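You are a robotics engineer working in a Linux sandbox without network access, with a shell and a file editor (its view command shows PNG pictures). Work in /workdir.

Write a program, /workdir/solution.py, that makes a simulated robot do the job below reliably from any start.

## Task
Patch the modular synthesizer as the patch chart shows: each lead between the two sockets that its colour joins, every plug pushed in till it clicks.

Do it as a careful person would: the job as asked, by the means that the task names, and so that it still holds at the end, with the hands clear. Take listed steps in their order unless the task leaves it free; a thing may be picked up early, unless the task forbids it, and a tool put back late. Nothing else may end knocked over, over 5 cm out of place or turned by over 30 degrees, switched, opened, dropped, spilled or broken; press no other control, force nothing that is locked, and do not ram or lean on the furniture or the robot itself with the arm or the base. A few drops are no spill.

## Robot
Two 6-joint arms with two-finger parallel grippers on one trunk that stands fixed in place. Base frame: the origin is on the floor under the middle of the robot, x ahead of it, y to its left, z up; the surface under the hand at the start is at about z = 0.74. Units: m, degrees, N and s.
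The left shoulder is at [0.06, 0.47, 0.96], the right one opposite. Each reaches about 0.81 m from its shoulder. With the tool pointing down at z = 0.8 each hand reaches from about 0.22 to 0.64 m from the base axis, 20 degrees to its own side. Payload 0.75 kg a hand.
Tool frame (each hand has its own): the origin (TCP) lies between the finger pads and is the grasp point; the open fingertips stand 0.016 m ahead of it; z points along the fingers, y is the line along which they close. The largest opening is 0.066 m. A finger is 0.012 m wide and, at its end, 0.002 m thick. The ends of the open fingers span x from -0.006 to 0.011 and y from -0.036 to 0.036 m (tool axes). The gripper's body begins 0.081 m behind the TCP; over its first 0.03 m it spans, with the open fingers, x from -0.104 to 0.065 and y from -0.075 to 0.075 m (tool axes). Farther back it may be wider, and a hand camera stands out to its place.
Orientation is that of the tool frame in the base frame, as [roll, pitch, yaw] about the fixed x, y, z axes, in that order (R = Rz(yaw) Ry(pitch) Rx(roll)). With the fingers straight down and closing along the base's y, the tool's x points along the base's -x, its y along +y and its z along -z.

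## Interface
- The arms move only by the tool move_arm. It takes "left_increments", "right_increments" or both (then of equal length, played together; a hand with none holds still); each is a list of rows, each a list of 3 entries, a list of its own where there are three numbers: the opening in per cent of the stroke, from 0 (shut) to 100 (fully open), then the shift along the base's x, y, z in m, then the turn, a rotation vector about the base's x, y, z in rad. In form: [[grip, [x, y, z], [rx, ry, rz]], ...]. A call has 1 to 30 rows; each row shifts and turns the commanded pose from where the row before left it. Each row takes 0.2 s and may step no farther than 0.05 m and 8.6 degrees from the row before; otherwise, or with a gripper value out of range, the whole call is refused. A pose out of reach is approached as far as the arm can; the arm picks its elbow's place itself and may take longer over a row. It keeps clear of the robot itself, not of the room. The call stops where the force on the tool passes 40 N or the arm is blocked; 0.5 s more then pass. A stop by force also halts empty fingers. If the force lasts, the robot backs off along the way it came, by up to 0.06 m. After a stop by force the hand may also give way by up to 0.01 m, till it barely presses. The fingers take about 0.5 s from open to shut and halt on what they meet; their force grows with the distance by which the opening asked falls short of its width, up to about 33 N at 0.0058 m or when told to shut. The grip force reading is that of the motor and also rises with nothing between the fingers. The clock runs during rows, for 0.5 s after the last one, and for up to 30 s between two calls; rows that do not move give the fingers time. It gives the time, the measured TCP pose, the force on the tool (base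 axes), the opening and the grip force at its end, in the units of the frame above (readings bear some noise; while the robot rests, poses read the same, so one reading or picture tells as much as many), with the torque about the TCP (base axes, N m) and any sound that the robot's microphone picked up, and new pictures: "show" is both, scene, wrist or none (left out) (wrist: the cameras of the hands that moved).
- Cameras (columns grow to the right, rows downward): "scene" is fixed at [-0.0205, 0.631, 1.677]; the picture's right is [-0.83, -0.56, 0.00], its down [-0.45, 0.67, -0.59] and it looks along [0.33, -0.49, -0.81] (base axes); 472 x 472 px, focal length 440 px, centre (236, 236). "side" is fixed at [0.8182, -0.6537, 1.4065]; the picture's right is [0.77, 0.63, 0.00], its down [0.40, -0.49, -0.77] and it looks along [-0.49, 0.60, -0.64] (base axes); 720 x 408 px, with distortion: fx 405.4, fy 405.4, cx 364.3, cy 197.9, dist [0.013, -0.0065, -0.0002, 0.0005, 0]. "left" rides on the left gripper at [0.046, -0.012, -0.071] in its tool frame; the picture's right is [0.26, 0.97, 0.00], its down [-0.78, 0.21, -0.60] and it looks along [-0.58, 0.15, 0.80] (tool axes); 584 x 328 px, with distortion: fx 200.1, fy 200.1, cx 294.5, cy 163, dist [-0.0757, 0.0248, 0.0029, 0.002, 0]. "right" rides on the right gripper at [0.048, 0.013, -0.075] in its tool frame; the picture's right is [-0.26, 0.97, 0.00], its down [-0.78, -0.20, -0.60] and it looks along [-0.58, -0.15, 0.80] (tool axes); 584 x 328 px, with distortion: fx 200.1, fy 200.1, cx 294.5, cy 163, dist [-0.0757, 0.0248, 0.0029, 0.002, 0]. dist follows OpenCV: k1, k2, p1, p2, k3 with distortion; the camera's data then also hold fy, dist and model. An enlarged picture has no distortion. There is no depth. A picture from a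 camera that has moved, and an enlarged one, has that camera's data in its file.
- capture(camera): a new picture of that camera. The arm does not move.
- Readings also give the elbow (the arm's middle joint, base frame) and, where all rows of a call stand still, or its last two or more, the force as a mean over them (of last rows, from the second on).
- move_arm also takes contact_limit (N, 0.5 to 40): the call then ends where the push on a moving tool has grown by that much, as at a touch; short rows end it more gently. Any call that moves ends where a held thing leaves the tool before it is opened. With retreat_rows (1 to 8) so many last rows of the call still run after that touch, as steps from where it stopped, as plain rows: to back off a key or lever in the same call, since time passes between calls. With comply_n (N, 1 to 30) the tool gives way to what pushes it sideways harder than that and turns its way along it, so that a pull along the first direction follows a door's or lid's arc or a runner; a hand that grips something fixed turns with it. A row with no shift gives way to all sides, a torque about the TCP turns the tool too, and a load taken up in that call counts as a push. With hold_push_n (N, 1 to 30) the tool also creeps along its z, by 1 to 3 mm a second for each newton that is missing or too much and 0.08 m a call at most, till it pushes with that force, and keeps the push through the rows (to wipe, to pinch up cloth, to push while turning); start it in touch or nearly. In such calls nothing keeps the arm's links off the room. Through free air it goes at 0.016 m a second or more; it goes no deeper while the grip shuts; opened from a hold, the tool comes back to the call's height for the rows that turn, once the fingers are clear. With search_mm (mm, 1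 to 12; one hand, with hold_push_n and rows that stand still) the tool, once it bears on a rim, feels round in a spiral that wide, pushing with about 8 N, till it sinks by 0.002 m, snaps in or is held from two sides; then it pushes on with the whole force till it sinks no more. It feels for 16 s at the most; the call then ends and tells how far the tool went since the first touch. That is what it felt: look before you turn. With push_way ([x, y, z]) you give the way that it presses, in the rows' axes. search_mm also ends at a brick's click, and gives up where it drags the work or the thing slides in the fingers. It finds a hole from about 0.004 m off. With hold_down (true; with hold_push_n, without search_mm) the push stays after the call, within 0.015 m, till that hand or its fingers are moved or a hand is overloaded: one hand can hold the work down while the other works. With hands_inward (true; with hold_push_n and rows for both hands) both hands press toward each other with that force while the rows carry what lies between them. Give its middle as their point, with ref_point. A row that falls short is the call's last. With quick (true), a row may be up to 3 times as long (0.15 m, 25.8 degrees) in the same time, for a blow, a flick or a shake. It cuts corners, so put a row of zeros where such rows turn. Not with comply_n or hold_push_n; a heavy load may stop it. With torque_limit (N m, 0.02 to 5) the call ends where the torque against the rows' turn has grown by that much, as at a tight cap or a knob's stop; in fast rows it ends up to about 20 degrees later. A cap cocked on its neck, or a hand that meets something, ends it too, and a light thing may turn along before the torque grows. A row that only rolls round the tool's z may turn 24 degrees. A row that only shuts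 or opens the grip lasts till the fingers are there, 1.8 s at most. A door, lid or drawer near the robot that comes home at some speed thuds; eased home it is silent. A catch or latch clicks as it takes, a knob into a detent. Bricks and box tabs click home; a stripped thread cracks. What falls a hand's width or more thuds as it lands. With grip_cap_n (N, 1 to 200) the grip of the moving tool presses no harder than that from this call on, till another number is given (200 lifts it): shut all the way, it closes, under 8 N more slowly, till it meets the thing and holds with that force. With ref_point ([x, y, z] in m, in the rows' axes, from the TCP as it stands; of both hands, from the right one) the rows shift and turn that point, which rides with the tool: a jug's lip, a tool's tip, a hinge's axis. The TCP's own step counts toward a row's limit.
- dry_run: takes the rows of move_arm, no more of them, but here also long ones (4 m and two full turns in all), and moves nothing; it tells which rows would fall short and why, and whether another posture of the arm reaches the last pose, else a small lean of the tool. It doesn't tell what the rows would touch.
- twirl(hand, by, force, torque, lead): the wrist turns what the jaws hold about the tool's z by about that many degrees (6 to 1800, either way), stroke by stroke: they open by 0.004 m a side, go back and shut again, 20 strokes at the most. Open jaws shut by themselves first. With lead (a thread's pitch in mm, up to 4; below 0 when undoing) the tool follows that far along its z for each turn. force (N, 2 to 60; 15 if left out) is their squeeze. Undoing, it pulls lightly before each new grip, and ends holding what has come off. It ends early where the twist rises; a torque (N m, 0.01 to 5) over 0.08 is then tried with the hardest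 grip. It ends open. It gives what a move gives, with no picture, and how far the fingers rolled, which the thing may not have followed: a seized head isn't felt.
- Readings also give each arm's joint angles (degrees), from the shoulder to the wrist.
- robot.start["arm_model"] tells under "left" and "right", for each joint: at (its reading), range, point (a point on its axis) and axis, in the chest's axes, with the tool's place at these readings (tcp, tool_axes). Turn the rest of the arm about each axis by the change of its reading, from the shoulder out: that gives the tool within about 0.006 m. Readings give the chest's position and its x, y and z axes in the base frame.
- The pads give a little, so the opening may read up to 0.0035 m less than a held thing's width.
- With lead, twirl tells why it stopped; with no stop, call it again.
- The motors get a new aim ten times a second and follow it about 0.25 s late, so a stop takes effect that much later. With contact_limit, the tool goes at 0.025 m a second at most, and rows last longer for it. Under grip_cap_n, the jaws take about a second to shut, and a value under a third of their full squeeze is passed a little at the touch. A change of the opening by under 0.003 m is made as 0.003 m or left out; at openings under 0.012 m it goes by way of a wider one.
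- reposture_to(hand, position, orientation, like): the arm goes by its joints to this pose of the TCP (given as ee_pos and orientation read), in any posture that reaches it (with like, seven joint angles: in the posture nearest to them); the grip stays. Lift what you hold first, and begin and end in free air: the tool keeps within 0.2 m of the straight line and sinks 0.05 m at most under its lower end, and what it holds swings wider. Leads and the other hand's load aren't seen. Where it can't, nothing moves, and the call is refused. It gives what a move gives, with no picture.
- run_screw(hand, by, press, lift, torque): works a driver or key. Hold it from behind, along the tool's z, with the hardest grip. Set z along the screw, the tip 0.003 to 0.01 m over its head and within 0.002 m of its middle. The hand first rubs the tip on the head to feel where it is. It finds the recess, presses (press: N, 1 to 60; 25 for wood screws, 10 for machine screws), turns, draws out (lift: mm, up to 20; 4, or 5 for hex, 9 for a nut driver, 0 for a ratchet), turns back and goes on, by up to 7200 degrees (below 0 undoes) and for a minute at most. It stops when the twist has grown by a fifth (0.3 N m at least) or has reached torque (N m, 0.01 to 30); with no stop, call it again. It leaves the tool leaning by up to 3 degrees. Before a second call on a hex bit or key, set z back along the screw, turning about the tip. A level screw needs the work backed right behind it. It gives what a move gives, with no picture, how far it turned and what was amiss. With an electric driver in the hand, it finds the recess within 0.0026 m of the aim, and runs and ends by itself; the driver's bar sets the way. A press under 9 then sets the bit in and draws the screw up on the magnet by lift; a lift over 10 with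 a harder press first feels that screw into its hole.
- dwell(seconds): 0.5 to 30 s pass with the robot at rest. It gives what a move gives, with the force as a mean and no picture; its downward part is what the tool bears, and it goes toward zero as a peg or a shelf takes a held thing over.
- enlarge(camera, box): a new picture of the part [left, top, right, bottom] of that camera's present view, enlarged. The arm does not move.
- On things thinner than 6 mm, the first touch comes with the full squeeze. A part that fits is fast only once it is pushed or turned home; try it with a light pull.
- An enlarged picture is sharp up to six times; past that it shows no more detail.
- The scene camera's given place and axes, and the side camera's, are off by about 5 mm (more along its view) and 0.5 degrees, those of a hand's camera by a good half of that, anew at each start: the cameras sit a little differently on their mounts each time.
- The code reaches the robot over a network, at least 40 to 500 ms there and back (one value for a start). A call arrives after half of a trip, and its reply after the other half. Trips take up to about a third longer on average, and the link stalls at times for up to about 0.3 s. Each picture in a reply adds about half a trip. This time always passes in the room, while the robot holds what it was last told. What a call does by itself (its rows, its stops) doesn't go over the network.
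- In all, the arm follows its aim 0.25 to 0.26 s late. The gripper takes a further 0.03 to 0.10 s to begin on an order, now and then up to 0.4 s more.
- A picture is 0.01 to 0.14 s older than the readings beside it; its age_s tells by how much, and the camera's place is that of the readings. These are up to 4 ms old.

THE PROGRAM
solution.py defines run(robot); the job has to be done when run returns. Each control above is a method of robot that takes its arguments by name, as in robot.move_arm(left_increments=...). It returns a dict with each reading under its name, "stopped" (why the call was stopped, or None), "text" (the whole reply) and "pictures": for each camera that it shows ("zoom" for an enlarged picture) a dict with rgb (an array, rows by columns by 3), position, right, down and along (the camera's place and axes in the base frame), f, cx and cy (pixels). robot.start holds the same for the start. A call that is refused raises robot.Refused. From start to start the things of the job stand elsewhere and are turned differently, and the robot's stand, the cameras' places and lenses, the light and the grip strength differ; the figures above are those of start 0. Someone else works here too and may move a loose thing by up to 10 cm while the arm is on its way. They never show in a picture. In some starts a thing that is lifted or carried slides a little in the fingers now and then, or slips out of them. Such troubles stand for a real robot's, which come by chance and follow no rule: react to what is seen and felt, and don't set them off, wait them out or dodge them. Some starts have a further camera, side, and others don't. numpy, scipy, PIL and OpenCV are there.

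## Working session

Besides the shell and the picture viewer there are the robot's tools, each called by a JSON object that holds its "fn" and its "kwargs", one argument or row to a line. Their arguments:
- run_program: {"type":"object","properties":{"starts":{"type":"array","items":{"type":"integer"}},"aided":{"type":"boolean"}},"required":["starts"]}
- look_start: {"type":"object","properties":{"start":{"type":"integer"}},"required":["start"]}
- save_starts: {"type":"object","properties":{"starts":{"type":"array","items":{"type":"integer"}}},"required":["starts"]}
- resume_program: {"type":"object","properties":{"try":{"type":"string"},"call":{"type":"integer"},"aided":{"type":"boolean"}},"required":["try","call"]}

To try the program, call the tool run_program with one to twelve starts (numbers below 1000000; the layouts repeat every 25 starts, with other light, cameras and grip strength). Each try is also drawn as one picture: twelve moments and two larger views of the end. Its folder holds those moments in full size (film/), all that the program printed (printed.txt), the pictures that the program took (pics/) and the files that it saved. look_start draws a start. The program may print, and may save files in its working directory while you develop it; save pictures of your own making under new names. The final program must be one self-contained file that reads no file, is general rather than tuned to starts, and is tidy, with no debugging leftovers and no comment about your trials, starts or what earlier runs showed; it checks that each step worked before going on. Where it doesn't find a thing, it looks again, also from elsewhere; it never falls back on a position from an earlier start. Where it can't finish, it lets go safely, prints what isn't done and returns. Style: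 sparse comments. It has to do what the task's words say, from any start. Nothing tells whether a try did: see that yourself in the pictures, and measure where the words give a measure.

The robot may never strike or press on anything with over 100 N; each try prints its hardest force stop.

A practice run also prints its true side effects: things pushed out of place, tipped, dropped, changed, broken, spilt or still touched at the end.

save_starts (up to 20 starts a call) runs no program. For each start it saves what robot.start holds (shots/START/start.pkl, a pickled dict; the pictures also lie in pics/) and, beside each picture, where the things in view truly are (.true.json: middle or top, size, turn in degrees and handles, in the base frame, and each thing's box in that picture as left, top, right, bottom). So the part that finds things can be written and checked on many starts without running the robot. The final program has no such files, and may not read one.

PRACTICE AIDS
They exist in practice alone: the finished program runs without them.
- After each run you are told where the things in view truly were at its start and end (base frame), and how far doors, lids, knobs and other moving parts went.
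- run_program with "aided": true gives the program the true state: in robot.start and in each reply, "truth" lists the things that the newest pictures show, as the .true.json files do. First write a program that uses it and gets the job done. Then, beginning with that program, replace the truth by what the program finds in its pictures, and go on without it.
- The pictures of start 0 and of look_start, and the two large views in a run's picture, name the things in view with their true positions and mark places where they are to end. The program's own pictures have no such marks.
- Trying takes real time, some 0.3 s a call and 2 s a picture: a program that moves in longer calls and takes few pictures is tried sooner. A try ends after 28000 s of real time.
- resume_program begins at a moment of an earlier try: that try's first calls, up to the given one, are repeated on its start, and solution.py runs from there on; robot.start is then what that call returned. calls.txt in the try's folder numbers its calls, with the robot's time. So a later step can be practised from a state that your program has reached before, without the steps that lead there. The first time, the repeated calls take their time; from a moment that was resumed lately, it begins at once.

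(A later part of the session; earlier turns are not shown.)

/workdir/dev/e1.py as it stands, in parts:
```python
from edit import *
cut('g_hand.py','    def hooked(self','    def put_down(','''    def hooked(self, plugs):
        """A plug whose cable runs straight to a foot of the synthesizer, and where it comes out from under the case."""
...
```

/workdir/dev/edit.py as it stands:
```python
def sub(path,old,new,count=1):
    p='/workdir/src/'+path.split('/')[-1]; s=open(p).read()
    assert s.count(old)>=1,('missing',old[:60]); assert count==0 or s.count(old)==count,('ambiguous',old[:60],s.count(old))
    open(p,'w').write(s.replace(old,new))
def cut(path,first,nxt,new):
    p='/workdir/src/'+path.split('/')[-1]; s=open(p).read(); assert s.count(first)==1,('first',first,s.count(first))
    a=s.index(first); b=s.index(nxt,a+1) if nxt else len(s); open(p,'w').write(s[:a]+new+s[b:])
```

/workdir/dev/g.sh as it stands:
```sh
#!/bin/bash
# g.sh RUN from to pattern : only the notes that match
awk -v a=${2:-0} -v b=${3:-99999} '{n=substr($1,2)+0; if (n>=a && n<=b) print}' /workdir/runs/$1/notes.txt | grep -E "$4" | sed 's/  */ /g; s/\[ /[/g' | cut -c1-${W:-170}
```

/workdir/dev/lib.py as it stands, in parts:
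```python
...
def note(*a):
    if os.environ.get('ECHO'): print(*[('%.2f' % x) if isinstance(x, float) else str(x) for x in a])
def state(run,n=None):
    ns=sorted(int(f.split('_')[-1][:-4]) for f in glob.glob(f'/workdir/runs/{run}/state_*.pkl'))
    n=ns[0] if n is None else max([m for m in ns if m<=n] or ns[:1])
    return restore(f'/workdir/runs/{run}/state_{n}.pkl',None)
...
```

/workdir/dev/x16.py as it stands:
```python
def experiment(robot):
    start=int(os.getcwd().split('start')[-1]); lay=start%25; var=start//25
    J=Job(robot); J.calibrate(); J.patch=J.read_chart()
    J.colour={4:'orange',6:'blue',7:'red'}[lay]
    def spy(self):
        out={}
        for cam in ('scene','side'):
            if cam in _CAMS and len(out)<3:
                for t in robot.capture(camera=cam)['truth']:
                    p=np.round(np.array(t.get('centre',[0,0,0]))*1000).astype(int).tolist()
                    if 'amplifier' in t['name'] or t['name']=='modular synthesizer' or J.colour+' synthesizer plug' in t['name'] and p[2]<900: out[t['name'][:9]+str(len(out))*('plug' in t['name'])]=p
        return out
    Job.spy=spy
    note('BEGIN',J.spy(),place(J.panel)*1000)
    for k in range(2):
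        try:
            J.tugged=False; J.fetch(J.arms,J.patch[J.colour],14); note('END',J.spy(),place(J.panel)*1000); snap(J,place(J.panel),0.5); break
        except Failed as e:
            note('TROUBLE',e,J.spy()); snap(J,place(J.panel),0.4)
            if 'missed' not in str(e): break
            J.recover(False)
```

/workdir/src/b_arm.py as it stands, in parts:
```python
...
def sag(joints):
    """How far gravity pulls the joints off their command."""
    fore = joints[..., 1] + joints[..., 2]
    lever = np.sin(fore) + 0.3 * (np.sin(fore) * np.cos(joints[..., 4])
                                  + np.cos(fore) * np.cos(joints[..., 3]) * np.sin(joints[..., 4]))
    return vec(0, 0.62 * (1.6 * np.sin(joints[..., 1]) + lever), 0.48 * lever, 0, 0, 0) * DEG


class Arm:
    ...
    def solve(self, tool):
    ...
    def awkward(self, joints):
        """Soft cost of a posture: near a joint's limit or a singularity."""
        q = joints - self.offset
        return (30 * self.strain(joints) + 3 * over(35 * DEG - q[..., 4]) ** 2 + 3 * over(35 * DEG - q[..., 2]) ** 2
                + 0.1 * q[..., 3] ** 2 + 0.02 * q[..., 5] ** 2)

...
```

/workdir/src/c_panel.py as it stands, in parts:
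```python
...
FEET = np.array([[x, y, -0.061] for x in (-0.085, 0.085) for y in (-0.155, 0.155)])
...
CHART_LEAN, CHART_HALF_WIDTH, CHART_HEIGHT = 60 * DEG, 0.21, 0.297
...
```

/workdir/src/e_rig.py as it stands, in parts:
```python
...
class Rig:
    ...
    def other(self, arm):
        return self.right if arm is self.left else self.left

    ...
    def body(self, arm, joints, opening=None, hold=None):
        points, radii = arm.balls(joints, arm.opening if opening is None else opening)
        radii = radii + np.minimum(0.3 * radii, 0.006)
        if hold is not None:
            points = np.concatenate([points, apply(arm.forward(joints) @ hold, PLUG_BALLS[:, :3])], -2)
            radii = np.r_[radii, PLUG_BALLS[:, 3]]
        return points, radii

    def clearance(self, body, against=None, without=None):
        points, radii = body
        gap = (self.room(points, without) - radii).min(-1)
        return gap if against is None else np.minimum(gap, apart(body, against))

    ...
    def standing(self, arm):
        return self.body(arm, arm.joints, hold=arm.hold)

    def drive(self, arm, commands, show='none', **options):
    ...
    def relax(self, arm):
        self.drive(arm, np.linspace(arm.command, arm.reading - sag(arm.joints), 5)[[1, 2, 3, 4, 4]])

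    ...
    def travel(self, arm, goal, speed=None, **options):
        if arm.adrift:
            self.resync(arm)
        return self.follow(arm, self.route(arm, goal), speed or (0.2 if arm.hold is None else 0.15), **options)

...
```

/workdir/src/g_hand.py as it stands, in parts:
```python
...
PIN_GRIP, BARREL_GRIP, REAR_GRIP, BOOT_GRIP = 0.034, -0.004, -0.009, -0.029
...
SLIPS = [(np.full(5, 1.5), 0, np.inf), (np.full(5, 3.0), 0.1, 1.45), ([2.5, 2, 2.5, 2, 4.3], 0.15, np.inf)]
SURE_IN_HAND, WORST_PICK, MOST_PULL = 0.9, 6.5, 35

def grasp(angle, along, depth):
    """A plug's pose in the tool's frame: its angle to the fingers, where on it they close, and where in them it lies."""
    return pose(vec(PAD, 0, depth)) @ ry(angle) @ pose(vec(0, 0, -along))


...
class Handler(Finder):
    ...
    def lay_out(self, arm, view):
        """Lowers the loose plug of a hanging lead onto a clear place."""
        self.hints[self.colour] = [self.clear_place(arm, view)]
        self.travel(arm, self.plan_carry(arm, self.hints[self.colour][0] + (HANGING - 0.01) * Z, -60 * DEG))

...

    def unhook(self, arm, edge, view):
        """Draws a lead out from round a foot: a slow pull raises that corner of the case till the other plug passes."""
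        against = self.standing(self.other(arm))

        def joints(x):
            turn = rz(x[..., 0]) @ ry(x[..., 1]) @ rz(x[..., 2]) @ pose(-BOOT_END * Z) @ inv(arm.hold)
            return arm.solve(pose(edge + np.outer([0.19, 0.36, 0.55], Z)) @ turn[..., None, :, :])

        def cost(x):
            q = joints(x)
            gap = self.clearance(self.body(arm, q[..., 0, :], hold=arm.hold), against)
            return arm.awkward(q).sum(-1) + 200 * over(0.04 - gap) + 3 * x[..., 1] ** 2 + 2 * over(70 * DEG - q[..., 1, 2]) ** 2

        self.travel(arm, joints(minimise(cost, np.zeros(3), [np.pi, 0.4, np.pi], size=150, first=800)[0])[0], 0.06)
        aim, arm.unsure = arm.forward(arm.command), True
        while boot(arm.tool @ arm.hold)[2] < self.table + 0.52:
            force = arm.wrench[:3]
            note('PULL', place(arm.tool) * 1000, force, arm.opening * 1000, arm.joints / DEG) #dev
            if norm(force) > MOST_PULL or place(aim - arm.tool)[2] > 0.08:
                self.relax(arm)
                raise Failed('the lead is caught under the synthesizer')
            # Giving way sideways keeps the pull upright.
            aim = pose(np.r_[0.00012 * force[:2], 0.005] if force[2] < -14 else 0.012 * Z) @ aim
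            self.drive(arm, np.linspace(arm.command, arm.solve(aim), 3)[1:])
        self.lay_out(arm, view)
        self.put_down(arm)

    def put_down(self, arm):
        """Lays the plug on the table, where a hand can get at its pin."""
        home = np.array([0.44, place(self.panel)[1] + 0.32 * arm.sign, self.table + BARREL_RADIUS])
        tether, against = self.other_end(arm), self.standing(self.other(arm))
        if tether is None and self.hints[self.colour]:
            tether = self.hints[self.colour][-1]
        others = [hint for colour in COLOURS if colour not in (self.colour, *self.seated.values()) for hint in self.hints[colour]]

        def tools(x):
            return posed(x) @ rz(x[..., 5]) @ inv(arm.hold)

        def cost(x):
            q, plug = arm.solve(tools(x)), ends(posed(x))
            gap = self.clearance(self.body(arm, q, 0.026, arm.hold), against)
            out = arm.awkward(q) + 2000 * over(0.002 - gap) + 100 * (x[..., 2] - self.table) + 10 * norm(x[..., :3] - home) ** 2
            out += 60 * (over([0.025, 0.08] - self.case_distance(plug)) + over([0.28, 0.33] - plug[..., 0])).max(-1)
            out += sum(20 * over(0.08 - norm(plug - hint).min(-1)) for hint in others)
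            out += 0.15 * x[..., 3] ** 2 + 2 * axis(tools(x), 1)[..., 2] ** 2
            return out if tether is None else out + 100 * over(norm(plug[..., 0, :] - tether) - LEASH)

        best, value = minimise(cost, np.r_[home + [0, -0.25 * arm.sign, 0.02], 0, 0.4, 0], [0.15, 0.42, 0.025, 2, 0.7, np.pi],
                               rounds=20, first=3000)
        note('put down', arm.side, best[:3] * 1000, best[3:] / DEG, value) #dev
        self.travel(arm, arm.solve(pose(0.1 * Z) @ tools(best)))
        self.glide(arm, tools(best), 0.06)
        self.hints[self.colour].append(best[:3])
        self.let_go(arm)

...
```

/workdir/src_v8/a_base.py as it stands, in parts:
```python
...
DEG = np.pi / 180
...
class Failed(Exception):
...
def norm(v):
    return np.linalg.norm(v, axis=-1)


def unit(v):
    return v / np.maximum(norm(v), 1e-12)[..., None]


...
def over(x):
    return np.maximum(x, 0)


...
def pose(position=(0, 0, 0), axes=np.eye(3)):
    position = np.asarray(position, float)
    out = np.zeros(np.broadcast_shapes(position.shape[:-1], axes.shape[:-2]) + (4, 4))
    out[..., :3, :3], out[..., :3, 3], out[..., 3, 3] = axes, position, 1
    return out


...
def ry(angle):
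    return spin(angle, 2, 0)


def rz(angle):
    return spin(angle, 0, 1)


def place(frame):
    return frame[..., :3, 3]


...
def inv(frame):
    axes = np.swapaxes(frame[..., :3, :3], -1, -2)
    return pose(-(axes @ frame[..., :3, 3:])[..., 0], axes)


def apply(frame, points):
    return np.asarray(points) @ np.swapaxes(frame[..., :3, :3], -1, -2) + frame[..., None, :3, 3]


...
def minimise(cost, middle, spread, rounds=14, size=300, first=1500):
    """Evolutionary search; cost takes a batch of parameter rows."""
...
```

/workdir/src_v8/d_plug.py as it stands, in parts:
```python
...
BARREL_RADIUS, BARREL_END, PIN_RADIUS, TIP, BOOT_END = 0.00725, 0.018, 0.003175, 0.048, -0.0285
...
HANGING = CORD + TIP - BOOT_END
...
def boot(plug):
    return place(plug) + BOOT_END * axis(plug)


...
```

```bash
cd /workdir/dev; cat > e4.py <<'E'
from edit import *
cut('g_hand.py','    def unhook(self','    def put_down(','''    def unhook(self, arm, edge, view):
        """Draws a lead out from round a foot: a slow pull raises that corner of the case till the other plug passes."""
        against = self.standing(self.other(arm))

        def joints(x, count):
            share = np.linspace(0, 1, count)
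            return arm.solve(pose(edge + np.outer(0.18 + 0.42 * share, Z)) @ rz(x[..., :1] + x[..., 1:2] * share)
                             @ ry(x[..., 2:3] + x[..., 3:] * share) @ pose(-BOOT_END * Z) @ inv(arm.hold))

        def cost(x):
            q = joints(x, 6)
            gap = self.clearance(self.body(arm, q[..., 0, :], hold=arm.hold), against)
            # Friction reads as a sideways force unless shoulder and elbow both work upward.
            backward = over(np.diff(q[..., 1:3], axis=-2) + 3 * DEG).sum((-1, -2))
            tilts = (x[..., 2] ** 2 + (x[..., 2] + x[..., 3]) ** 2)
            return (arm.awkward(q).mean(-1) + 200 * over(0.04 - gap) + 10 * backward + 2 * tilts + 0.3 * x[..., 1] ** 2
                    + 2 * (over(65 * DEG - q[..., 2]) ** 2).sum(-1) + 5 * over(abs(np.diff(q, axis=-2)) - 0.5).sum((-1, -2)))

        best, value = minimise(cost, np.zeros(4), [np.pi, 0.5, 0.6, 0.6], size=150, first=800)
        path = joints(best, 48)
        note('pull plan', best / DEG, value, path[[0, 16, 32, 47]] / DEG) #dev
        self.travel(arm, path[0], 0.06)
        arm.unsure = True
        for command in path[1:] - arm.offset - sag(path[1:]):
            self.drive(arm, np.linspace(arm.command, command, 3)[1:])
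            note('PULL', place(arm.tool) * 1000, arm.wrench[:3], arm.opening * 1000) #dev
            if boot(arm.tool @ arm.hold)[2] > self.table + HANGING and norm(arm.wrench[:3]) < 15:
                self.lay_out(arm, view)
                return self.put_down(arm)
            if norm(arm.wrench[:3]) > MOST_PULL:
                break
        self.relax(arm)
        raise Failed('the lead is caught under the synthesizer')

''')
sub('g_hand.py','0.9, 6.5, 35','0.9, 6.5, 36')
E
python3 e4.py; cat > k4.py <<'E'
from lib import *
os.environ['ECHO']='1'
class Stop(Exception): pass
for run in ('027_start31','027_start32'):
    J=state('028_start125'); 
    panel,plug={'027_start31':(pose([0.482,0.107,0.8])@rz(6*DEG),[0.601,-0.163,0.747]),'027_start32':(pose([0.498,-0.048,0.8])@rz(-15*DEG),[0.68,-0.29,0.747])}[run]
    J.panel=panel; J.seated={}; J.chart=pose([0.77,0.04,0.74])@ry(-CHART_LEAN)
    feet=apply(panel,FEET); 
    for foot in feet[[0,2]]:
        edge=foot+0.03*unit(plug-foot); J.right.hold=grasp(-78*DEG,BOOT_GRIP,0.008)
        def stop(*a): raise Stop
        J.travel=stop; print(edge)
        try: J.unhook(J.right,edge,None)
        except Stop: pass
E
OMP_NUM_THREADS=1 python3 k4.py
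```

```text
[ 0.44 -0.07  0.74]
pull plan [ 11.45   0.5   12.59 -18.93] 1.70 [[  63.84   46.94   97.32 -121.7    68.6   150.2 ]
 [  63.71   30.86   95.44 -119.5    64.39  135.16]
 [  63.28   21.31   84.19 -115.69   58.04  117.28]
 [  62.62   20.04   64.19 -108.97   50.94   97.6 ]]
[ 0.59 -0.07  0.74]
pull plan [ 21.75   2.07   8.59 -19.55] 2.95 [[  44.24   57.04   78.68 -151.46   53.04  160.48]
 [  43.83   43.14   77.44 -149.81   45.55  153.92]
 [  43.32   35.44   65.96 -144.32   34.48  143.35]
 [  42.77   36.79   42.14 -125.82   21.64  120.2 ]]
[ 0.4  -0.19  0.74]
pull plan [-17.56  -4.72  14.51 -26.42] 1.41 [[  67.18   43.44  103.06  -93.     85.01  146.51]
 [  67.16   28.63   99.74  -97.36   91.15  128.5 ]
 [  66.36   19.72   88.71 -105.58   92.21  108.51]
 [  64.95   17.81   70.86 -113.88   86.93   89.9 ]]
[ 0.57 -0.23  0.74]
pull plan [ -8.17   0.72  11.97 -18.64] 1.73 [[  41.54   47.56   96.49 -124.48   67.72  151.06]
 [  41.36   31.49   94.74 -122.11   62.79  136.57]
 [  40.91   21.94   83.54 -117.72   55.72  119.  ]
 [  40.25   20.68   63.44 -109.86   48.16   99.06]]
```

```bash
cd /workdir/dev; cat > e5.py <<'E'
from edit import *
sub('g_hand.py','''        against = self.standing(self.other(arm))

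        def joints(x, count):
            share = np.linspace(0, 1, count)
            return arm.solve(pose(edge + np.outer(0.18 + 0.42 * share, Z)) @ rz(x[..., :1] + x[..., 1:2] * share)
''','''        against, outward = self.standing(self.other(arm)), unit((edge - arm.shoulder) * [1, 1, 0])
        low, high = edge + 0.18 * Z - 0.035 * outward, edge + 0.6 * Z + 0.01 * outward

        def joints(x, count):
            share = np.linspace(0, 1, count)
            return arm.solve(pose(np.linspace(low, high, count)) @ rz(x[..., :1] + x[..., 1:2] * share)
''')
E
python3 e5.py; OMP_NUM_THREADS=1 python3 k4.py; cd ..; python3 dev/build.py dev/x16.py
```

```text
[ 0.44 -0.07  0.74]
pull plan [ 89.21 -11.16   7.81 -15.62] 1.80 [[  25.21   48.72   99.06  114.52   80.13 -150.89]
 [  27.21   31.56   97.46  118.52   72.54 -136.2 ]
 [  29.47   21.53   85.67  118.81   60.59 -120.02]
 [  31.73   20.62   64.36  112.41   47.4  -101.82]]
[ 0.59 -0.07  0.74]
pull plan [ 17.05   9.39   1.02 -14.55] 3.31 [[  46.61   57.92   84.64 -148.61   68.41  161.18]
 [  44.81   43.32   81.86 -151.24   56.17  155.86]
 [  43.07   36.02   67.84 -150.61   39.74  149.33]
 [  41.55   39.4    39.53 -137.41   20.33  132.6 ]]
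[ 0.4  -0.19  0.74]
pull plan [-24.19   6.9   14.92 -25.32] 1.43 [[  69.82   42.5   104.67  -85.05   89.71  147.26]
 [  68.66   27.15  101.43  -94.15   93.94  128.41]
 [  66.77   17.97   90.23 -104.76   90.98  108.55]
 [  64.39   16.29   71.86 -112.37   81.6    91.46]]
[ 0.57 -0.23  0.74]
pull plan [-16.17  11.68   6.97 -15.21] 1.82 [[  45.44   49.45   98.22 -117.04   79.67  151.43]
 [  43.34   32.26   96.79 -121.05   71.28  137.47]
 [  41.02   22.2    85.05 -121.08   58.49  121.97]
 [  38.71   21.35   63.58 -113.87   44.61  103.87]]
2085 lines
```

{"fn": "run_program", "kwargs": {
  "starts": [6,7,31,32,81,82],
  "aided": true
}}

```text
start 6: the program ran to its end; ended at 160 s after 64 calls; force stops 0; side effects: ms blue lead b is still touched; picture: runs/030_start6/film.png
truly, at the start (base frame, m): red synthesizer lead middle [0.3, -0.117, 0.743]; red synthesizer plug middle [0.445, -0.148, 0.747], turned 69.0 degrees; red synthesizer plug middle [0.429, -0.189, 0.747], turned 69.0 degrees; yellow synthesizer lead middle [0.401, 0.402, 0.743]; yellow synthesizer plug middle [0.529, 0.477, 0.747], turned 112.0 degrees; yellow synthesizer plug middle [0.546, 0.436, 0.747], turned 112.0 degrees; blue synthesizer lead middle [0.481, -0.075, 0.743]; blue synthesizer plug middle [0.621, -0.124, 0.747], turned 63.0 degrees; blue synthesizer plug middle [0.601, -0.163, 0.747], turned 63.0 degrees; green synthesizer lead middle [0.406, 0.649, 0.743]; green synthesizer plug middle [0.552, 0.621, 0.747], turned 70.0 degrees; green synthesizer plug middle [0.537, 0.579, 0.747], turned 70.0 degrees; orange synthesizer lead middle [0.3, 0.361, 0.744]; orange synthesizer plug middle [0.449, 0.368, 0.748], turned 86.0 degrees; orange synthesizer plug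 middle [0.444, 0.324, 0.747], turned 84.0 degrees; modular synthesizer middle [0.482, 0.107, 0.771], turned -84.0 degrees
truly, at the end (base frame, m): red synthesizer lead middle [0.3, -0.117, 0.743]; red synthesizer plug middle [0.445, -0.148, 0.747], turned 69.0 degrees; red synthesizer plug middle [0.429, -0.189, 0.747], turned 69.0 degrees; yellow synthesizer lead middle [0.401, 0.402, 0.743]; yellow synthesizer plug middle [0.529, 0.477, 0.747], turned 112.0 degrees; yellow synthesizer plug middle [0.546, 0.436, 0.747], turned 112.0 degrees; blue synthesizer lead middle [0.427, -0.067, 0.839]; blue synthesizer plug middle [0.529, -0.098, 0.748], turned 44.0 degrees; blue synthesizer plug middle [0.437, -0.069, 1.073], turned 174.0 degrees; green synthesizer lead middle [0.406, 0.649, 0.743]; green synthesizer plug middle [0.552, 0.621, 0.747], turned 70.0 degrees; green synthesizer plug middle [0.537, 0.579, 0.747], turned 70.0 degrees; orange synthesizer lead middle [0.3, 0.361, 0.744]; orange synthesizer plug middle [0.449, 0.368, 0.748], turned 86.0 degrees; orange synthesizer plug middle [0.444, 0.324, 0.747], turned 84.0 degrees; modular amplifier knob middle [0.558, -0.018, 0.807], turned to 0.0 degrees (shut -135.0, open 135.0)
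truly, parts that move: modular keys knob turns from -135 (shut) to 135 (open) degrees: -0 at the start, -0 to -0 on the way, -0 at the end; modular oscillator knob turns from -135 (shut) to 135 (open) degrees: -0 at the start, -0 to -0 on the way, -0 at the end; modular envelope knob turns from -135 (shut) to 135 (open) degrees: -0 at the start, -0 to -0 on the way, -0 at the end; modular amplifier knob turns from -135 (shut) to 135 (open) degrees: -0 at the start, -0 to -0 on the way, 0 at the end

start 7: the program ran to its end; ended at 147 s after 68 calls; force stops 0; side effects: ms red lead b is still touched; picture: runs/030_start7/film.png
truly, at the start (base frame, m): red synthesizer lead middle [0.56, -0.203, 0.743]; red synthesizer plug middle [0.7, -0.25, 0.747], turned 63.0 degrees; red synthesizer plug middle [0.68, -0.29, 0.747], turned 63.0 degrees; yellow synthesizer lead middle [0.54, 0.215, 0.745]; yellow synthesizer plug middle [0.657, 0.302, 0.747], turned 114.0 degrees; yellow synthesizer plug middle [0.675, 0.261, 0.747], turned 114.0 degrees; blue synthesizer lead middle [0.319, -0.336, 0.742]; blue synthesizer plug middle [0.455, -0.395, 0.747], turned 59.0 degrees; blue synthesizer plug middle [0.432, -0.432, 0.747], turned 59.0 degrees; green synthesizer lead middle [0.372, 0.435, 0.743]; green synthesizer plug middle [0.521, 0.438, 0.747], turned 83.0 degrees; green synthesizer plug middle [0.515, 0.394, 0.747], turned 83.0 degrees; orange synthesizer lead middle [0.345, 0.312, 0.743]; orange synthesizer plug middle [0.474, 0.239, 0.747], turned 52.0 degrees; orange synthesizer plug middle [0.447, 0.204, 0.747], turned 52.0 degrees; modular synthesizer middle [0.498, -0.048, 0.771], turned -105.0 degrees
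truly, at the end (base frame, m): red synthesizer lead middle [0.56, -0.219, 0.861]; red synthesizer plug middle [0.615, -0.135, 0.75], turned -33.0 degrees; red synthesizer plug middle [0.573, -0.23, 1.104], turned 150.0 degrees; yellow synthesizer lead middle [0.54, 0.215, 0.745]; yellow synthesizer plug middle [0.657, 0.302, 0.747], turned 114.0 degrees; yellow synthesizer plug middle [0.675, 0.261, 0.747], turned 114.0 degrees; blue synthesizer lead middle [0.319, -0.336, 0.742]; blue synthesizer plug middle [0.455, -0.395, 0.747], turned 59.0 degrees; blue synthesizer plug middle [0.432, -0.432, 0.747], turned 59.0 degrees; green synthesizer lead middle [0.372, 0.435, 0.743]; green synthesizer plug middle [0.521, 0.438, 0.747], turned 83.0 degrees; green synthesizer plug middle [0.515, 0.394, 0.747], turned 83.0 degrees; orange synthesizer lead middle [0.345, 0.312, 0.743]; orange synthesizer plug middle [0.474, 0.239, 0.747], turned 52.0 degrees; orange synthesizer plug middle [0.447, 0.204, 0.747], turned 52.0 degrees; modular amplifier knob middle [0.525, -0.192, 0.807], turned to -0.0 degrees (shut -135.0, open 135.0)
truly, parts that move: modular amplifier knob turns from -135 (shut) to 135 (open) degrees: -0 at the start, -0 to -0 on the way, -0 at the end; modular oscillator knob turns from -135 (shut) to 135 (open) degrees: -0 at the start, -0 to -0 on the way, -0 at the end; modular envelope knob turns from -135 (shut) to 135 (open) degrees: -0 at the start, -0 to -0 on the way, -0 at the end; modular keys knob turns from -135 (shut) to 135 (open) degrees: -0 at the start, -0 to -0 on the way, -0 at the end

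start 31: the program ran to its end; ended at 153 s after 61 calls; force stops 0; side effects: ms blue lead b is still touched; picture: runs/030_start31/film.png
truly, at the start (base frame, m): red synthesizer lead middle [0.3, -0.117, 0.743]; red synthesizer plug middle [0.445, -0.148, 0.747], turned 69.0 degrees; red synthesizer plug middle [0.429, -0.189, 0.747], turned 69.0 degrees; yellow synthesizer lead middle [0.401, 0.402, 0.743]; yellow synthesizer plug middle [0.529, 0.477, 0.747], turned 112.0 degrees; yellow synthesizer plug middle [0.546, 0.436, 0.747], turned 112.0 degrees; blue synthesizer lead middle [0.481, -0.075, 0.743]; blue synthesizer plug middle [0.621, -0.124, 0.747], turned 63.0 degrees; blue synthesizer plug middle [0.601, -0.163, 0.747], turned 63.0 degrees; green synthesizer lead middle [0.406, 0.649, 0.743]; green synthesizer plug middle [0.552, 0.621, 0.747], turned 70.0 degrees; green synthesizer plug middle [0.537, 0.579, 0.747], turned 70.0 degrees; orange synthesizer lead middle [0.3, 0.361, 0.744]; orange synthesizer plug middle [0.449, 0.368, 0.748], turned 86.0 degrees; orange synthesizer plug middle [0.444, 0.324, 0.747], turned 84.0 degrees; modular synthesizer middle [0.482, 0.107, 0.771], turned -84.0 degrees
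truly, at the end (base frame, m): red synthesizer lead middle [0.3, -0.117, 0.743]; red synthesizer plug middle [0.445, -0.148, 0.747], turned 69.0 degrees; red synthesizer plug middle [0.429, -0.189, 0.747], turned 69.0 degrees; yellow synthesizer lead middle [0.401, 0.402, 0.743]; yellow synthesizer plug middle [0.529, 0.477, 0.747], turned 112.0 degrees; yellow synthesizer plug middle [0.546, 0.436, 0.747], turned 112.0 degrees; blue synthesizer lead middle [0.427, -0.067, 0.836]; blue synthesizer plug middle [0.535, -0.096, 0.747], turned 49.0 degrees; blue synthesizer plug middle [0.436, -0.071, 1.069], turned 174.0 degrees; green synthesizer lead middle [0.406, 0.649, 0.743]; green synthesizer plug middle [0.552, 0.621, 0.747], turned 70.0 degrees; green synthesizer plug middle [0.537, 0.579, 0.747], turned 70.0 degrees; orange synthesizer lead middle [0.3, 0.361, 0.744]; orange synthesizer plug middle [0.449, 0.368, 0.748], turned 86.0 degrees; orange synthesizer plug middle [0.444, 0.324, 0.747], turned 84.0 degrees; modular amplifier knob middle [0.558, -0.018, 0.807], turned to 0.0 degrees (shut -135.0, open 135.0)
truly, parts that move: modular keys knob turns from -135 (shut) to 135 (open) degrees: -0 at the start, -0 to -0 on the way, -0 at the end; modular oscillator knob turns from -135 (shut) to 135 (open) degrees: -0 at the start, -0 to -0 on the way, -0 at the end; modular envelope knob turns from -135 (shut) to 135 (open) degrees: -0 at the start, -0 to -0 on the way, -0 at the end; modular amplifier knob turns from -135 (shut) to 135 (open) degrees: -0 at the start, -0 to -0 on the way, 0 at the end

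start 32: the program ran to its end; ended at 145 s after 67 calls; force stops 0; side effects: ms red lead b is still touched; picture: runs/030_start32/film.png
truly, at the start (base frame, m): red synthesizer lead middle [0.56, -0.203, 0.743]; red synthesizer plug middle [0.7, -0.25, 0.747], turned 63.0 degrees; red synthesizer plug middle [0.68, -0.29, 0.747], turned 63.0 degrees; yellow synthesizer lead middle [0.54, 0.215, 0.745]; yellow synthesizer plug middle [0.657, 0.302, 0.747], turned 114.0 degrees; yellow synthesizer plug middle [0.675, 0.261, 0.747], turned 114.0 degrees; blue synthesizer lead middle [0.319, -0.336, 0.742]; blue synthesizer plug middle [0.455, -0.395, 0.747], turned 59.0 degrees; blue synthesizer plug middle [0.432, -0.432, 0.747], turned 59.0 degrees; green synthesizer lead middle [0.372, 0.435, 0.743]; green synthesizer plug middle [0.521, 0.438, 0.747], turned 83.0 degrees; green synthesizer plug middle [0.515, 0.394, 0.747], turned 83.0 degrees; orange synthesizer lead middle [0.345, 0.312, 0.743]; orange synthesizer plug middle [0.474, 0.239, 0.747], turned 52.0 degrees; orange synthesizer plug middle [0.447, 0.204, 0.747], turned 52.0 degrees; modular amplifier knob middle [0.525, -0.192, 0.807], turned to -0.0 degrees (shut -135.0, open 135.0)
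truly, at the end (base frame, m): red synthesizer lead middle [0.561, -0.218, 0.86]; red synthesizer plug middle [0.616, -0.139, 0.751], turned 29.0 degrees; red synthesizer plug middle [0.573, -0.236, 1.104], turned 151.0 degrees; yellow synthesizer lead middle [0.54, 0.215, 0.745]; yellow synthesizer plug middle [0.657, 0.302, 0.747], turned 114.0 degrees; yellow synthesizer plug middle [0.675, 0.261, 0.747], turned 114.0 degrees; blue synthesizer lead middle [0.319, -0.336, 0.742]; blue synthesizer plug middle [0.455, -0.395, 0.747], turned 59.0 degrees; blue synthesizer plug middle [0.432, -0.432, 0.747], turned 59.0 degrees; green synthesizer lead middle [0.372, 0.435, 0.743]; green synthesizer plug middle [0.521, 0.438, 0.747], turned 83.0 degrees; green synthesizer plug middle [0.515, 0.394, 0.747], turned 83.0 degrees; orange synthesizer lead middle [0.345, 0.312, 0.743]; orange synthesizer plug middle [0.474, 0.239, 0.747], turned 52.0 degrees; orange synthesizer plug middle [0.447, 0.204, 0.747], turned 52.0 degrees; modular amplifier knob middle [0.525, -0.192, 0.807], turned to -0.0 degrees (shut -135.0, open 135.0)
truly, parts that move: modular amplifier knob turns from -135 (shut) to 135 (open) degrees: -0 at the start, -0 to -0 on the way, -0 at the end; modular oscillator knob turns from -135 (shut) to 135 (open) degrees: -0 at the start, -0 to -0 on the way, -0 at the end; modular envelope knob turns from -135 (shut) to 135 (open) degrees: -0 at the start, -0 to -0 on the way, -0 at the end; modular keys knob turns from -135 (shut) to 135 (open) degrees: -0 at the start, -0 to -0 on the way, -0 at the end; modular filter knob turns from -135 (shut) to 135 (open) degrees: -0 at the start, -0 to -0 on the way, -0 at the end

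start 81: the program ran to its end; ended at 142 s after 65 calls; force stops 0; side effects: ms blue lead b is still touched; picture: runs/030_start81/film.png
truly, at the start (base frame, m): red synthesizer lead middle [0.3, -0.117, 0.743]; red synthesizer plug middle [0.445, -0.148, 0.747], turned 69.0 degrees; red synthesizer plug middle [0.429, -0.189, 0.747], turned 69.0 degrees; yellow synthesizer lead middle [0.401, 0.402, 0.743]; yellow synthesizer plug middle [0.529, 0.477, 0.747], turned 112.0 degrees; yellow synthesizer plug middle [0.546, 0.436, 0.747], turned 112.0 degrees; blue synthesizer lead middle [0.481, -0.075, 0.743]; blue synthesizer plug middle [0.621, -0.124, 0.747], turned 63.0 degrees; blue synthesizer plug middle [0.601, -0.163, 0.747], turned 63.0 degrees; green synthesizer lead middle [0.406, 0.649, 0.743]; green synthesizer plug middle [0.552, 0.621, 0.747], turned 70.0 degrees; green synthesizer plug middle [0.537, 0.579, 0.747], turned 70.0 degrees; orange synthesizer lead middle [0.3, 0.361, 0.744]; orange synthesizer plug middle [0.449, 0.368, 0.748], turned 86.0 degrees; orange synthesizer plug middle [0.444, 0.324, 0.747], turned 84.0 degrees; modular keys knob middle [0.532, 0.244, 0.807], turned to -0.0 degrees (shut -135.0, open 135.0)
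truly, at the end (base frame, m): red synthesizer lead middle [0.3, -0.117, 0.743]; red synthesizer plug middle [0.445, -0.148, 0.747], turned 69.0 degrees; red synthesizer plug middle [0.429, -0.189, 0.747], turned 69.0 degrees; yellow synthesizer lead middle [0.401, 0.402, 0.743]; yellow synthesizer plug middle [0.529, 0.477, 0.747], turned 112.0 degrees; yellow synthesizer plug middle [0.546, 0.436, 0.747], turned 112.0 degrees; blue synthesizer lead middle [0.428, -0.066, 0.835]; blue synthesizer plug middle [0.54, -0.095, 0.747], turned 51.0 degrees; blue synthesizer plug middle [0.436, -0.069, 1.066], turned 173.0 degrees; green synthesizer lead middle [0.406, 0.649, 0.743]; green synthesizer plug middle [0.552, 0.621, 0.747], turned 70.0 degrees; green synthesizer plug middle [0.537, 0.579, 0.747], turned 70.0 degrees; orange synthesizer lead middle [0.3, 0.361, 0.744]; orange synthesizer plug middle [0.449, 0.368, 0.748], turned 86.0 degrees; orange synthesizer plug middle [0.444, 0.324, 0.747], turned 84.0 degrees; modular amplifier knob middle [0.558, -0.018, 0.807], turned to 0.0 degrees (shut -135.0, open 135.0)
truly, parts that move: modular keys knob turns from -135 (shut) to 135 (open) degrees: -0 at the start, -0 to -0 on the way, -0 at the end; modular oscillator knob turns from -135 (shut) to 135 (open) degrees: -0 at the start, -0 to -0 on the way, -0 at the end; modular envelope knob turns from -135 (shut) to 135 (open) degrees: -0 at the start, -0 to -0 on the way, -0 at the end; modular amplifier knob turns from -135 (shut) to 135 (open) degrees: -0 at the start, -0 to -0 on the way, 0 at the end

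start 82: the program ran to its end; ended at 132 s after 51 calls; force stops 1, the hardest at 40 N; side effects: ms red lead b is still touched; picture: runs/030_start82/film.png
truly, at the start (base frame, m): red synthesizer lead middle [0.559, -0.203, 0.743]; red synthesizer plug middle [0.7, -0.25, 0.747], turned 63.0 degrees; red synthesizer plug middle [0.68, -0.29, 0.747], turned 63.0 degrees; yellow synthesizer lead middle [0.54, 0.215, 0.745]; yellow synthesizer plug middle [0.658, 0.302, 0.747], turned 114.0 degrees; yellow synthesizer plug middle [0.676, 0.261, 0.747], turned 114.0 degrees; blue synthesizer lead middle [0.318, -0.336, 0.742]; blue synthesizer plug middle [0.455, -0.395, 0.747], turned 59.0 degrees; blue synthesizer plug middle [0.432, -0.432, 0.747], turned 59.0 degrees; green synthesizer lead middle [0.373, 0.435, 0.743]; green synthesizer plug middle [0.521, 0.438, 0.747], turned 83.0 degrees; green synthesizer plug middle [0.515, 0.394, 0.747], turned 83.0 degrees; orange synthesizer lead middle [0.345, 0.312, 0.743]; orange synthesizer plug middle [0.474, 0.239, 0.747], turned 52.0 degrees; orange synthesizer plug middle [0.447, 0.204, 0.747], turned 52.0 degrees; modular synthesizer middle [0.498, -0.049, 0.771], turned -105.0 degrees
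truly, at the end (base frame, m): red synthesizer lead middle [0.575, -0.214, 0.789]; red synthesizer plug middle [0.717, -0.251, 0.748], turned 46.0 degrees; red synthesizer plug middle [0.545, -0.248, 0.98], turned 149.0 degrees; yellow synthesizer lead middle [0.54, 0.215, 0.745]; yellow synthesizer plug middle [0.658, 0.302, 0.747], turned 114.0 degrees; yellow synthesizer plug middle [0.676, 0.261, 0.747], turned 114.0 degrees; blue synthesizer lead middle [0.318, -0.336, 0.742]; blue synthesizer plug middle [0.455, -0.395, 0.747], turned 59.0 degrees; blue synthesizer plug middle [0.432, -0.432, 0.747], turned 59.0 degrees; green synthesizer lead middle [0.373, 0.435, 0.743]; green synthesizer plug middle [0.521, 0.438, 0.747], turned 83.0 degrees; green synthesizer plug middle [0.515, 0.394, 0.747], turned 83.0 degrees; orange synthesizer lead middle [0.345, 0.312, 0.743]; orange synthesizer plug middle [0.474, 0.239, 0.747], turned 52.0 degrees; orange synthesizer plug middle [0.447, 0.204, 0.747], turned 52.0 degrees; modular amplifier knob middle [0.525, -0.192, 0.807], turned to -0.0 degrees (shut -135.0, open 135.0)
truly, parts that move: modular amplifier knob turns from -135 (shut) to 135 (open) degrees: -0 at the start, -0 to -0 on the way, -0 at the end; modular keys knob turns from -135 (shut) to 135 (open) degrees: -0 at the start, -0 to -0 on the way, -0 at the end; modular oscillator knob turns from -135 (shut) to 135 (open) degrees: -0 at the start, -0 to -0 on the way, -0 at the end; modular envelope knob turns from -135 (shut) to 135 (open) degrees: -0 at the start, -0 to -0 on the way, -0 at the end
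```

```bash
cd /workdir/dev; for r in 030_start6 030_start7 030_start32 030_start82; do echo == $r; W=110 ./g.sh $r 0 9999 "PULL|TROUBLE|END" | tail -24; done;  for r in 030_start31 030_start81; do echo == $r; W=110 ./g.sh $r 0 9999 "PULL|TROUBLE|END" | tail -5; done
```

```text
== 030_start6
[39 130s] PULL [410.77 -106.64 923.84] [3.6 1.3 -6.3] 7.20
[40 131s] PULL [412.04 -106.43 929.33] [4.2 2.5 -6.8] 7.20
[41 132s] PULL [413.18 -106.25 937.71] [4.2 1.5 -8.2] 7.20
[42 133s] PULL [413.84 -105.85 943.8 ] [5.5 1.9 -9.9] 7.20
[43 135s] PULL [414.01 -104.83 949.09] [5.9 3.2 -11.8] 7.20
[44 136s] PULL [412.69 -103.17 953.59] [5.8 2.8 -14.1] 7.20
[45 137s] PULL [413.83 -102.37 964.79] [5.9 2.1 -13. ] 7.20
[46 138s] PULL [413.89 -102.49 970.47] [3.9 2.5 -14.5] 7.20
[47 140s] PULL [415.13 -102.49 981.55] [4. 1.1 -12.7] 7.20
[48 141s] PULL [416.4 -102.16 986.25] [4.2 1.6 -14. ] 7.20
[49 142s] PULL [416.46 -101.24 992.33] [1.4 0.1 -13.9] 7.20
[50 144s] PULL [416.81 -100.13 1001.53] [1.6 1. -14.7] 7.20
[51 145s] PULL [417.67 -99.92 1007.11] [-1.3 0.7 -15. ] 7.20
[52 146s] PULL [419.41 -99.3 1015.89] [0.6 0.2 -14.6] 7.20
[53 147s] PULL [419.77 -98.19 1022.46] [0.3 0.7 -16.6] 7.20
[54 148s] PULL [419.83 -96.57 1028.86] [2.4 0.8 -18.3] 7.20
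[55 150s] PULL [421.19 -95.35 1034.24] [1.2 0.1 -19.2] 7.20
[56 151s] PULL [422.18 -94.52 1035.63] [2.9 0.6 -22.5] 7.20
[57 152s] PULL [423.16 -93.1 1039.12] [5. 1.5 -25.1] 7.20
[58 154s] PULL [424.75 -91.86 1039.52] [8.3 2.9 -28.1] 7.20
[59 155s] PULL [427.13 -90.23 1040.79] [6.2 4.4 -31.7] 7.20
[60 156s] PULL [429.2 -87.51 1043.98] [9.5 5.2 -33.5] 7.20
[63 158s] TROUBLE the right arm fell short: stopped in row 2 (right hand): the arm was blocked; the commanded 
== 030_start7
[42 124s] PULL [532.32 -260.16 948.23] [5. 1.2 -11.7] 6.70
[43 125s] PULL [532.45 -259.94 954.78] [5. 0.6 -12. ] 6.70
[44 126s] PULL [533.89 -258.63 960.83] [7.4 -0.7 -14.8] 6.70
[45 127s] PULL [534.54 -257.82 965.46] [4.6 1.6 -14.9] 6.70
[46 128s] PULL [535.24 -256.92 975.22] [6. 0.5 -13.9] 6.70
[47 129s] PULL [535.77 -257.33 980.86] [6.5 1. -17. ] 6.70
[48 130s] PULL [536.96 -257.16 989.9 ] [4.6 1.1 -16.3] 6.70
[49 131s] PULL [537.6 -257.35 994.53] [1.4 -0.2 -18.2] 6.70
[50 132s] PULL [537.9 -256.45 1003.48] [2.1 -0.5 -16.2] 6.70
[51 133s] PULL [538.98 -256.36 1012.83] [0.3 0.2 -16.1] 6.70
[52 134s] PULL [540.36 -255.49 1022.88] [3.9 -0.2 -16. ] 6.70
[53 134s] PULL [541.63 -255.9 1032.22] [0.7 0. -14.7] 6.70
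[54 136s] PULL [542.37 -254.48 1037.25] [1.3 -0.7 -17.3] 6.70
[55 136s] PULL [543.93 -254.29 1047.4 ] [0.7 0.2 -16.7] 6.70
[56 137s] PULL [544.47 -252.98 1052.82] [0.9 0.4 -17.3] 6.70
[57 138s] PULL [546.82 -252.88 1062.76] [1.2 0.1 -17.6] 6.70
[58 139s] PULL [547.85 -252.07 1067.48] [1.8 0.4 -17.8] 6.70
[59 140s] PULL [549.21 -251.14 1069.49] [0.7 -0.9 -21. ] 6.70
[60 141s] PULL [551.11 -249.83 1069.79] [4.2 0.6 -25.1] 6.70
[61 142s] PULL [554.83 -248.85 1074.01] [7. 0.6 -26.6] 6.70
[62 143s] PULL [557.8 -248.25 1074.91] [9. 0.8 -30. ] 6.70
[63 144s] PULL [560.56 -246.91 1076.11] [9.6 2.3 -32.5] 6.70
[64 146s] PULL [561.92 -246.07 1077.32] [11.1 0.9 -34.9] 6.70
[67 147s] TROUBLE the lead is caught under the synthesizer {'red synth0': [615, -135, 750], 'modular a': [525,
== 030_start32
[41 122s] PULL [532.24 -260.46 940.01] [6.7 1.5 -13.2] 6.60
[42 123s] PULL [532.74 -260.25 947.97] [5.8 0.3 -12.2] 6.60
[43 124s] PULL [533.63 -259.95 957.04] [7.8 0. -13.2] 6.60
[44 125s] PULL [533.97 -259.25 962.37] [6.6 1.2 -14.2] 6.60
[45 126s] PULL [534.31 -257.9 967.82] [8.7 1.1 -17.7] 6.60
[46 127s] PULL [535.39 -257.85 976.46] [3.9 0.9 -13.2] 6.60
[47 128s] PULL [535.94 -256.35 981.99] [6.7 0.6 -16.4] 6.60
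[48 129s] PULL [536.61 -256.95 990.84] [6. -0.5 -16.5] 6.60
[49 130s] PULL [537.24 -256.93 995.38] [2. 0.4 -17.3] 6.60
[50 131s] PULL [537.63 -255.31 997.3 ] [4.6 -0.4 -21.1] 6.60
[51 132s] PULL [539.43 -255.48 1018.1 ] [1.1 -0.7 -14. ] 6.60
[52 132s] PULL [540.42 -255.21 1026.13] [1. 0.4 -14.4] 6.60
[53 133s] PULL [541.71 -254.98 1032.07] [0.8 0. -15.8] 6.60
[54 134s] PULL [543.3 -254.97 1038.4 ] [1.8 0.2 -16.4] 6.60
[55 136s] PULL [543.92 -253.58 1045.23] [3.6 0.2 -17.4] 6.60
[56 136s] PULL [546.26 -253.48 1054.57] [1.2 -0.3 -17.3] 6.60
[57 137s] PULL [545.72 -251.04 1059.69] [3.4 -0.3 -18.2] 6.60
[58 138s] PULL [548.06 -251.33 1061.3 ] [3. 0.2 -21.8] 6.60
[59 139s] PULL [550.49 -251.15 1065.12] [4.2 0.2 -24.1] 6.60
[60 140s] PULL [552.87 -249.63 1065.83] [6.9 0.8 -27. ] 6.60
[61 141s] PULL [555.83 -248.12 1067.84] [9.2 1. -29.5] 6.60
[62 142s] PULL [558.37 -247.53 1070.65] [11.3 1.1 -31.9] 6.60
[63 143s] PULL [560.33 -247.02 1072.56] [14.1 0.5 -32.4] 6.60
[66 144s] TROUBLE the right arm fell short: stopped in row 2 (right hand): the arm was blocked; the commanded 
== 030_start82
[39 122s] PULL [530.05 -262.24 916.81] [3.6 -1.3 -9.7] 6.60
[40 123s] PULL [531.68 -261.95 924.17] [6.4 0.2 -12.6] 6.60
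[41 124s] PULL [532.2 -261.47 933.12] [7.3 0.9 -11.7] 6.60
[42 125s] PULL [533.31 -261.48 941.28] [6.4 0.2 -12.5] 6.60
[43 126s] PULL [532.88 -260.66 946.21] [7.8 1. -15.4] 6.60
[44 127s] PULL [533.85 -260.75 947.83] [7.8 0.8 -17.8] 6.60
[45 128s] PULL [534.63 -259.82 949.76] [10. 1.2 -23.3] 6.60
[46 129s] PULL [534.93 -259.51 949.36] [11. 1.6 -24.6] 6.60
[47 130s] PULL [536.45 -258.06 949.44] [15.5 -0.1 -31.6] 6.60
[50 132s] TROUBLE the right arm fell short: stopped in row 2 (right hand): the force on the tool passed its li
== 030_start31
[54 146s] PULL [424.5 -95.54 1038.79] [4.3 0.8 -24.7] 6.70
[55 147s] PULL [426.48 -93.11 1040.07] [6.3 3.5 -28.2] 6.70
[56 149s] PULL [428.08 -92.08 1040.57] [7.5 3.3 -31.2] 6.70
[57 150s] PULL [430.18 -90.44 1041.56] [11.8 5.8 -35.3] 6.70
[60 152s] TROUBLE the lead is caught under the synthesizer {'blue synt0': [535, -96, 747], 'modular a': [558, 
== 030_start81
[58 136s] PULL [424.77 -91.5 1034.53] [3.8 2.5 -25.7] 6.20
[59 138s] PULL [426.34 -90.9 1036.62] [7.7 2.7 -28.1] 6.20
[60 138s] PULL [428.63 -88.74 1037.52] [8.6 4.1 -31.9] 6.20
[61 140s] PULL [430.31 -87.01 1038.12] [10.9 4.7 -35.7] 6.20
[64 141s] TROUBLE the lead is caught under the synthesizer {'blue synt0': [540, -95, 747], 'modular a': [558, 
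```

```bash
cd /workdir/dev; W=260 ./g.sh 022_start31 0 9999 " on |TUG|TROUBLE" | tail -22; W=260 ./g.sh 024_start57 60 9999 "." | grep -v miss | tail -12; ls ../runs/022_start31/*.jpg ../runs/024_start57/*.jpg ../runs/030*/*.jpg
```

```text
[50 153s] TUG 8 [416.85 -74.94 1057.7 ] [-5.1 -9.8 -22. ] 7.00 [('thes', [523, -99, 747]), ('thes', [442, -81, 1081]), ('ampl', [558, -18, 807])]
[53 157s] TUG 14 [420.29 -75.54 1054.89] [3.5 10.3 -15.8] 7.00 [('thes', [523, -99, 747]), ('thes', [444, -82, 1080]), ('ampl', [558, -18, 807])]
[56 160s] TUG 20 [420.31 -75.44 1055.81] [6.4 19.1 -17.5] 7.00 [('thes', [523, -99, 747]), ('thes', [444, -81, 1081]), ('ampl', [558, -18, 807])]
[59 164s] TUG 24 [419.78 -75.93 1057.9 ] [1.2 5.3 -25.1] 7.00 [('thes', [523, -99, 747]), ('thes', [443, -82, 1083]), ('ampl', [559, -18, 807])]
[62 167s] on 28 [421.63 -76.55 1064.74] [3.9 13.7 -23.6] [('thes', [514, -103, 747]), ('thes', [444, -83, 1090]), ('ampl', [561, -18, 807])]
[64 170s] on 28 [420.5 -76.46 1069.58] [3.2 9.8 -26.2] [('thes', [510, -104, 747]), ('thes', [443, -82, 1095])]
[66 173s] on 28 [421.37 -76.87 1072.64] [2.5 8.4 -24.2] [('thes', [508, -107, 748]), ('thes', [444, -83, 1098])]
[68 176s] on 28 [422.41 -78.87 1077.88] [0.8 3.6 -24.8] [('thes', [509, -110, 747]), ('thes', [445, -85, 1103])]
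[70 179s] on 28 [422.96 -79.41 1088.14] [-1.2 -1.3 -24.6] [('thes', [505, -105, 750]), ('thes', [446, -86, 1114])]
[72 182s] on 28 [422.02 -79.23 1095.53] [-1.2 -2.3 -24.9] [('thes', [504, -102, 747]), ('thes', [444, -86, 1121])]
[74 185s] on 28 [422.05 -80.05 1107.08] [-1. -4.3 -24.2] [('thes', [500, -92, 747]), ('thes', [444, -87, 1133])]
[76 188s] on 28 [421.45 -82.29 1128.18] [-2.9 -5.3 -21. ] [('thes', [493, -69, 747]), ('thes', [442, -87, 1155])]
[78 191s] on 28 [420.04 -87.71 1162.53] [2.8 5.5 -11.5] [('thes', [474, -27, 747]), ('thes', [440, -94, 1189])]
[80 194s] on 28 [417.81 -93.46 1182.36] [-1.4 -1.8 -8.9] [('thes', [438, -9, 747]), ('thes', [438, -98, 1209])]
[81 196s] TROUBLE the right arm fell short: out of reach
../runs/022_start31/snap_051_side.jpg
../runs/022_start31/snap_054_side.jpg
../runs/022_start31/snap_057_side.jpg
../runs/022_start31/snap_060_side.jpg
../runs/022_start31/snap_082_side.jpg
../runs/030_start31/snap_061_side.jpg
../runs/030_start32/snap_067_side.jpg
../runs/030_start6/snap_064_side.jpg
../runs/030_start7/snap_068_side.jpg
../runs/030_start81/snap_065_side.jpg
../runs/030_start82/snap_051_side.jpgls: cannot access '../runs/024_start57/*.jpg': No such file or directory
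```

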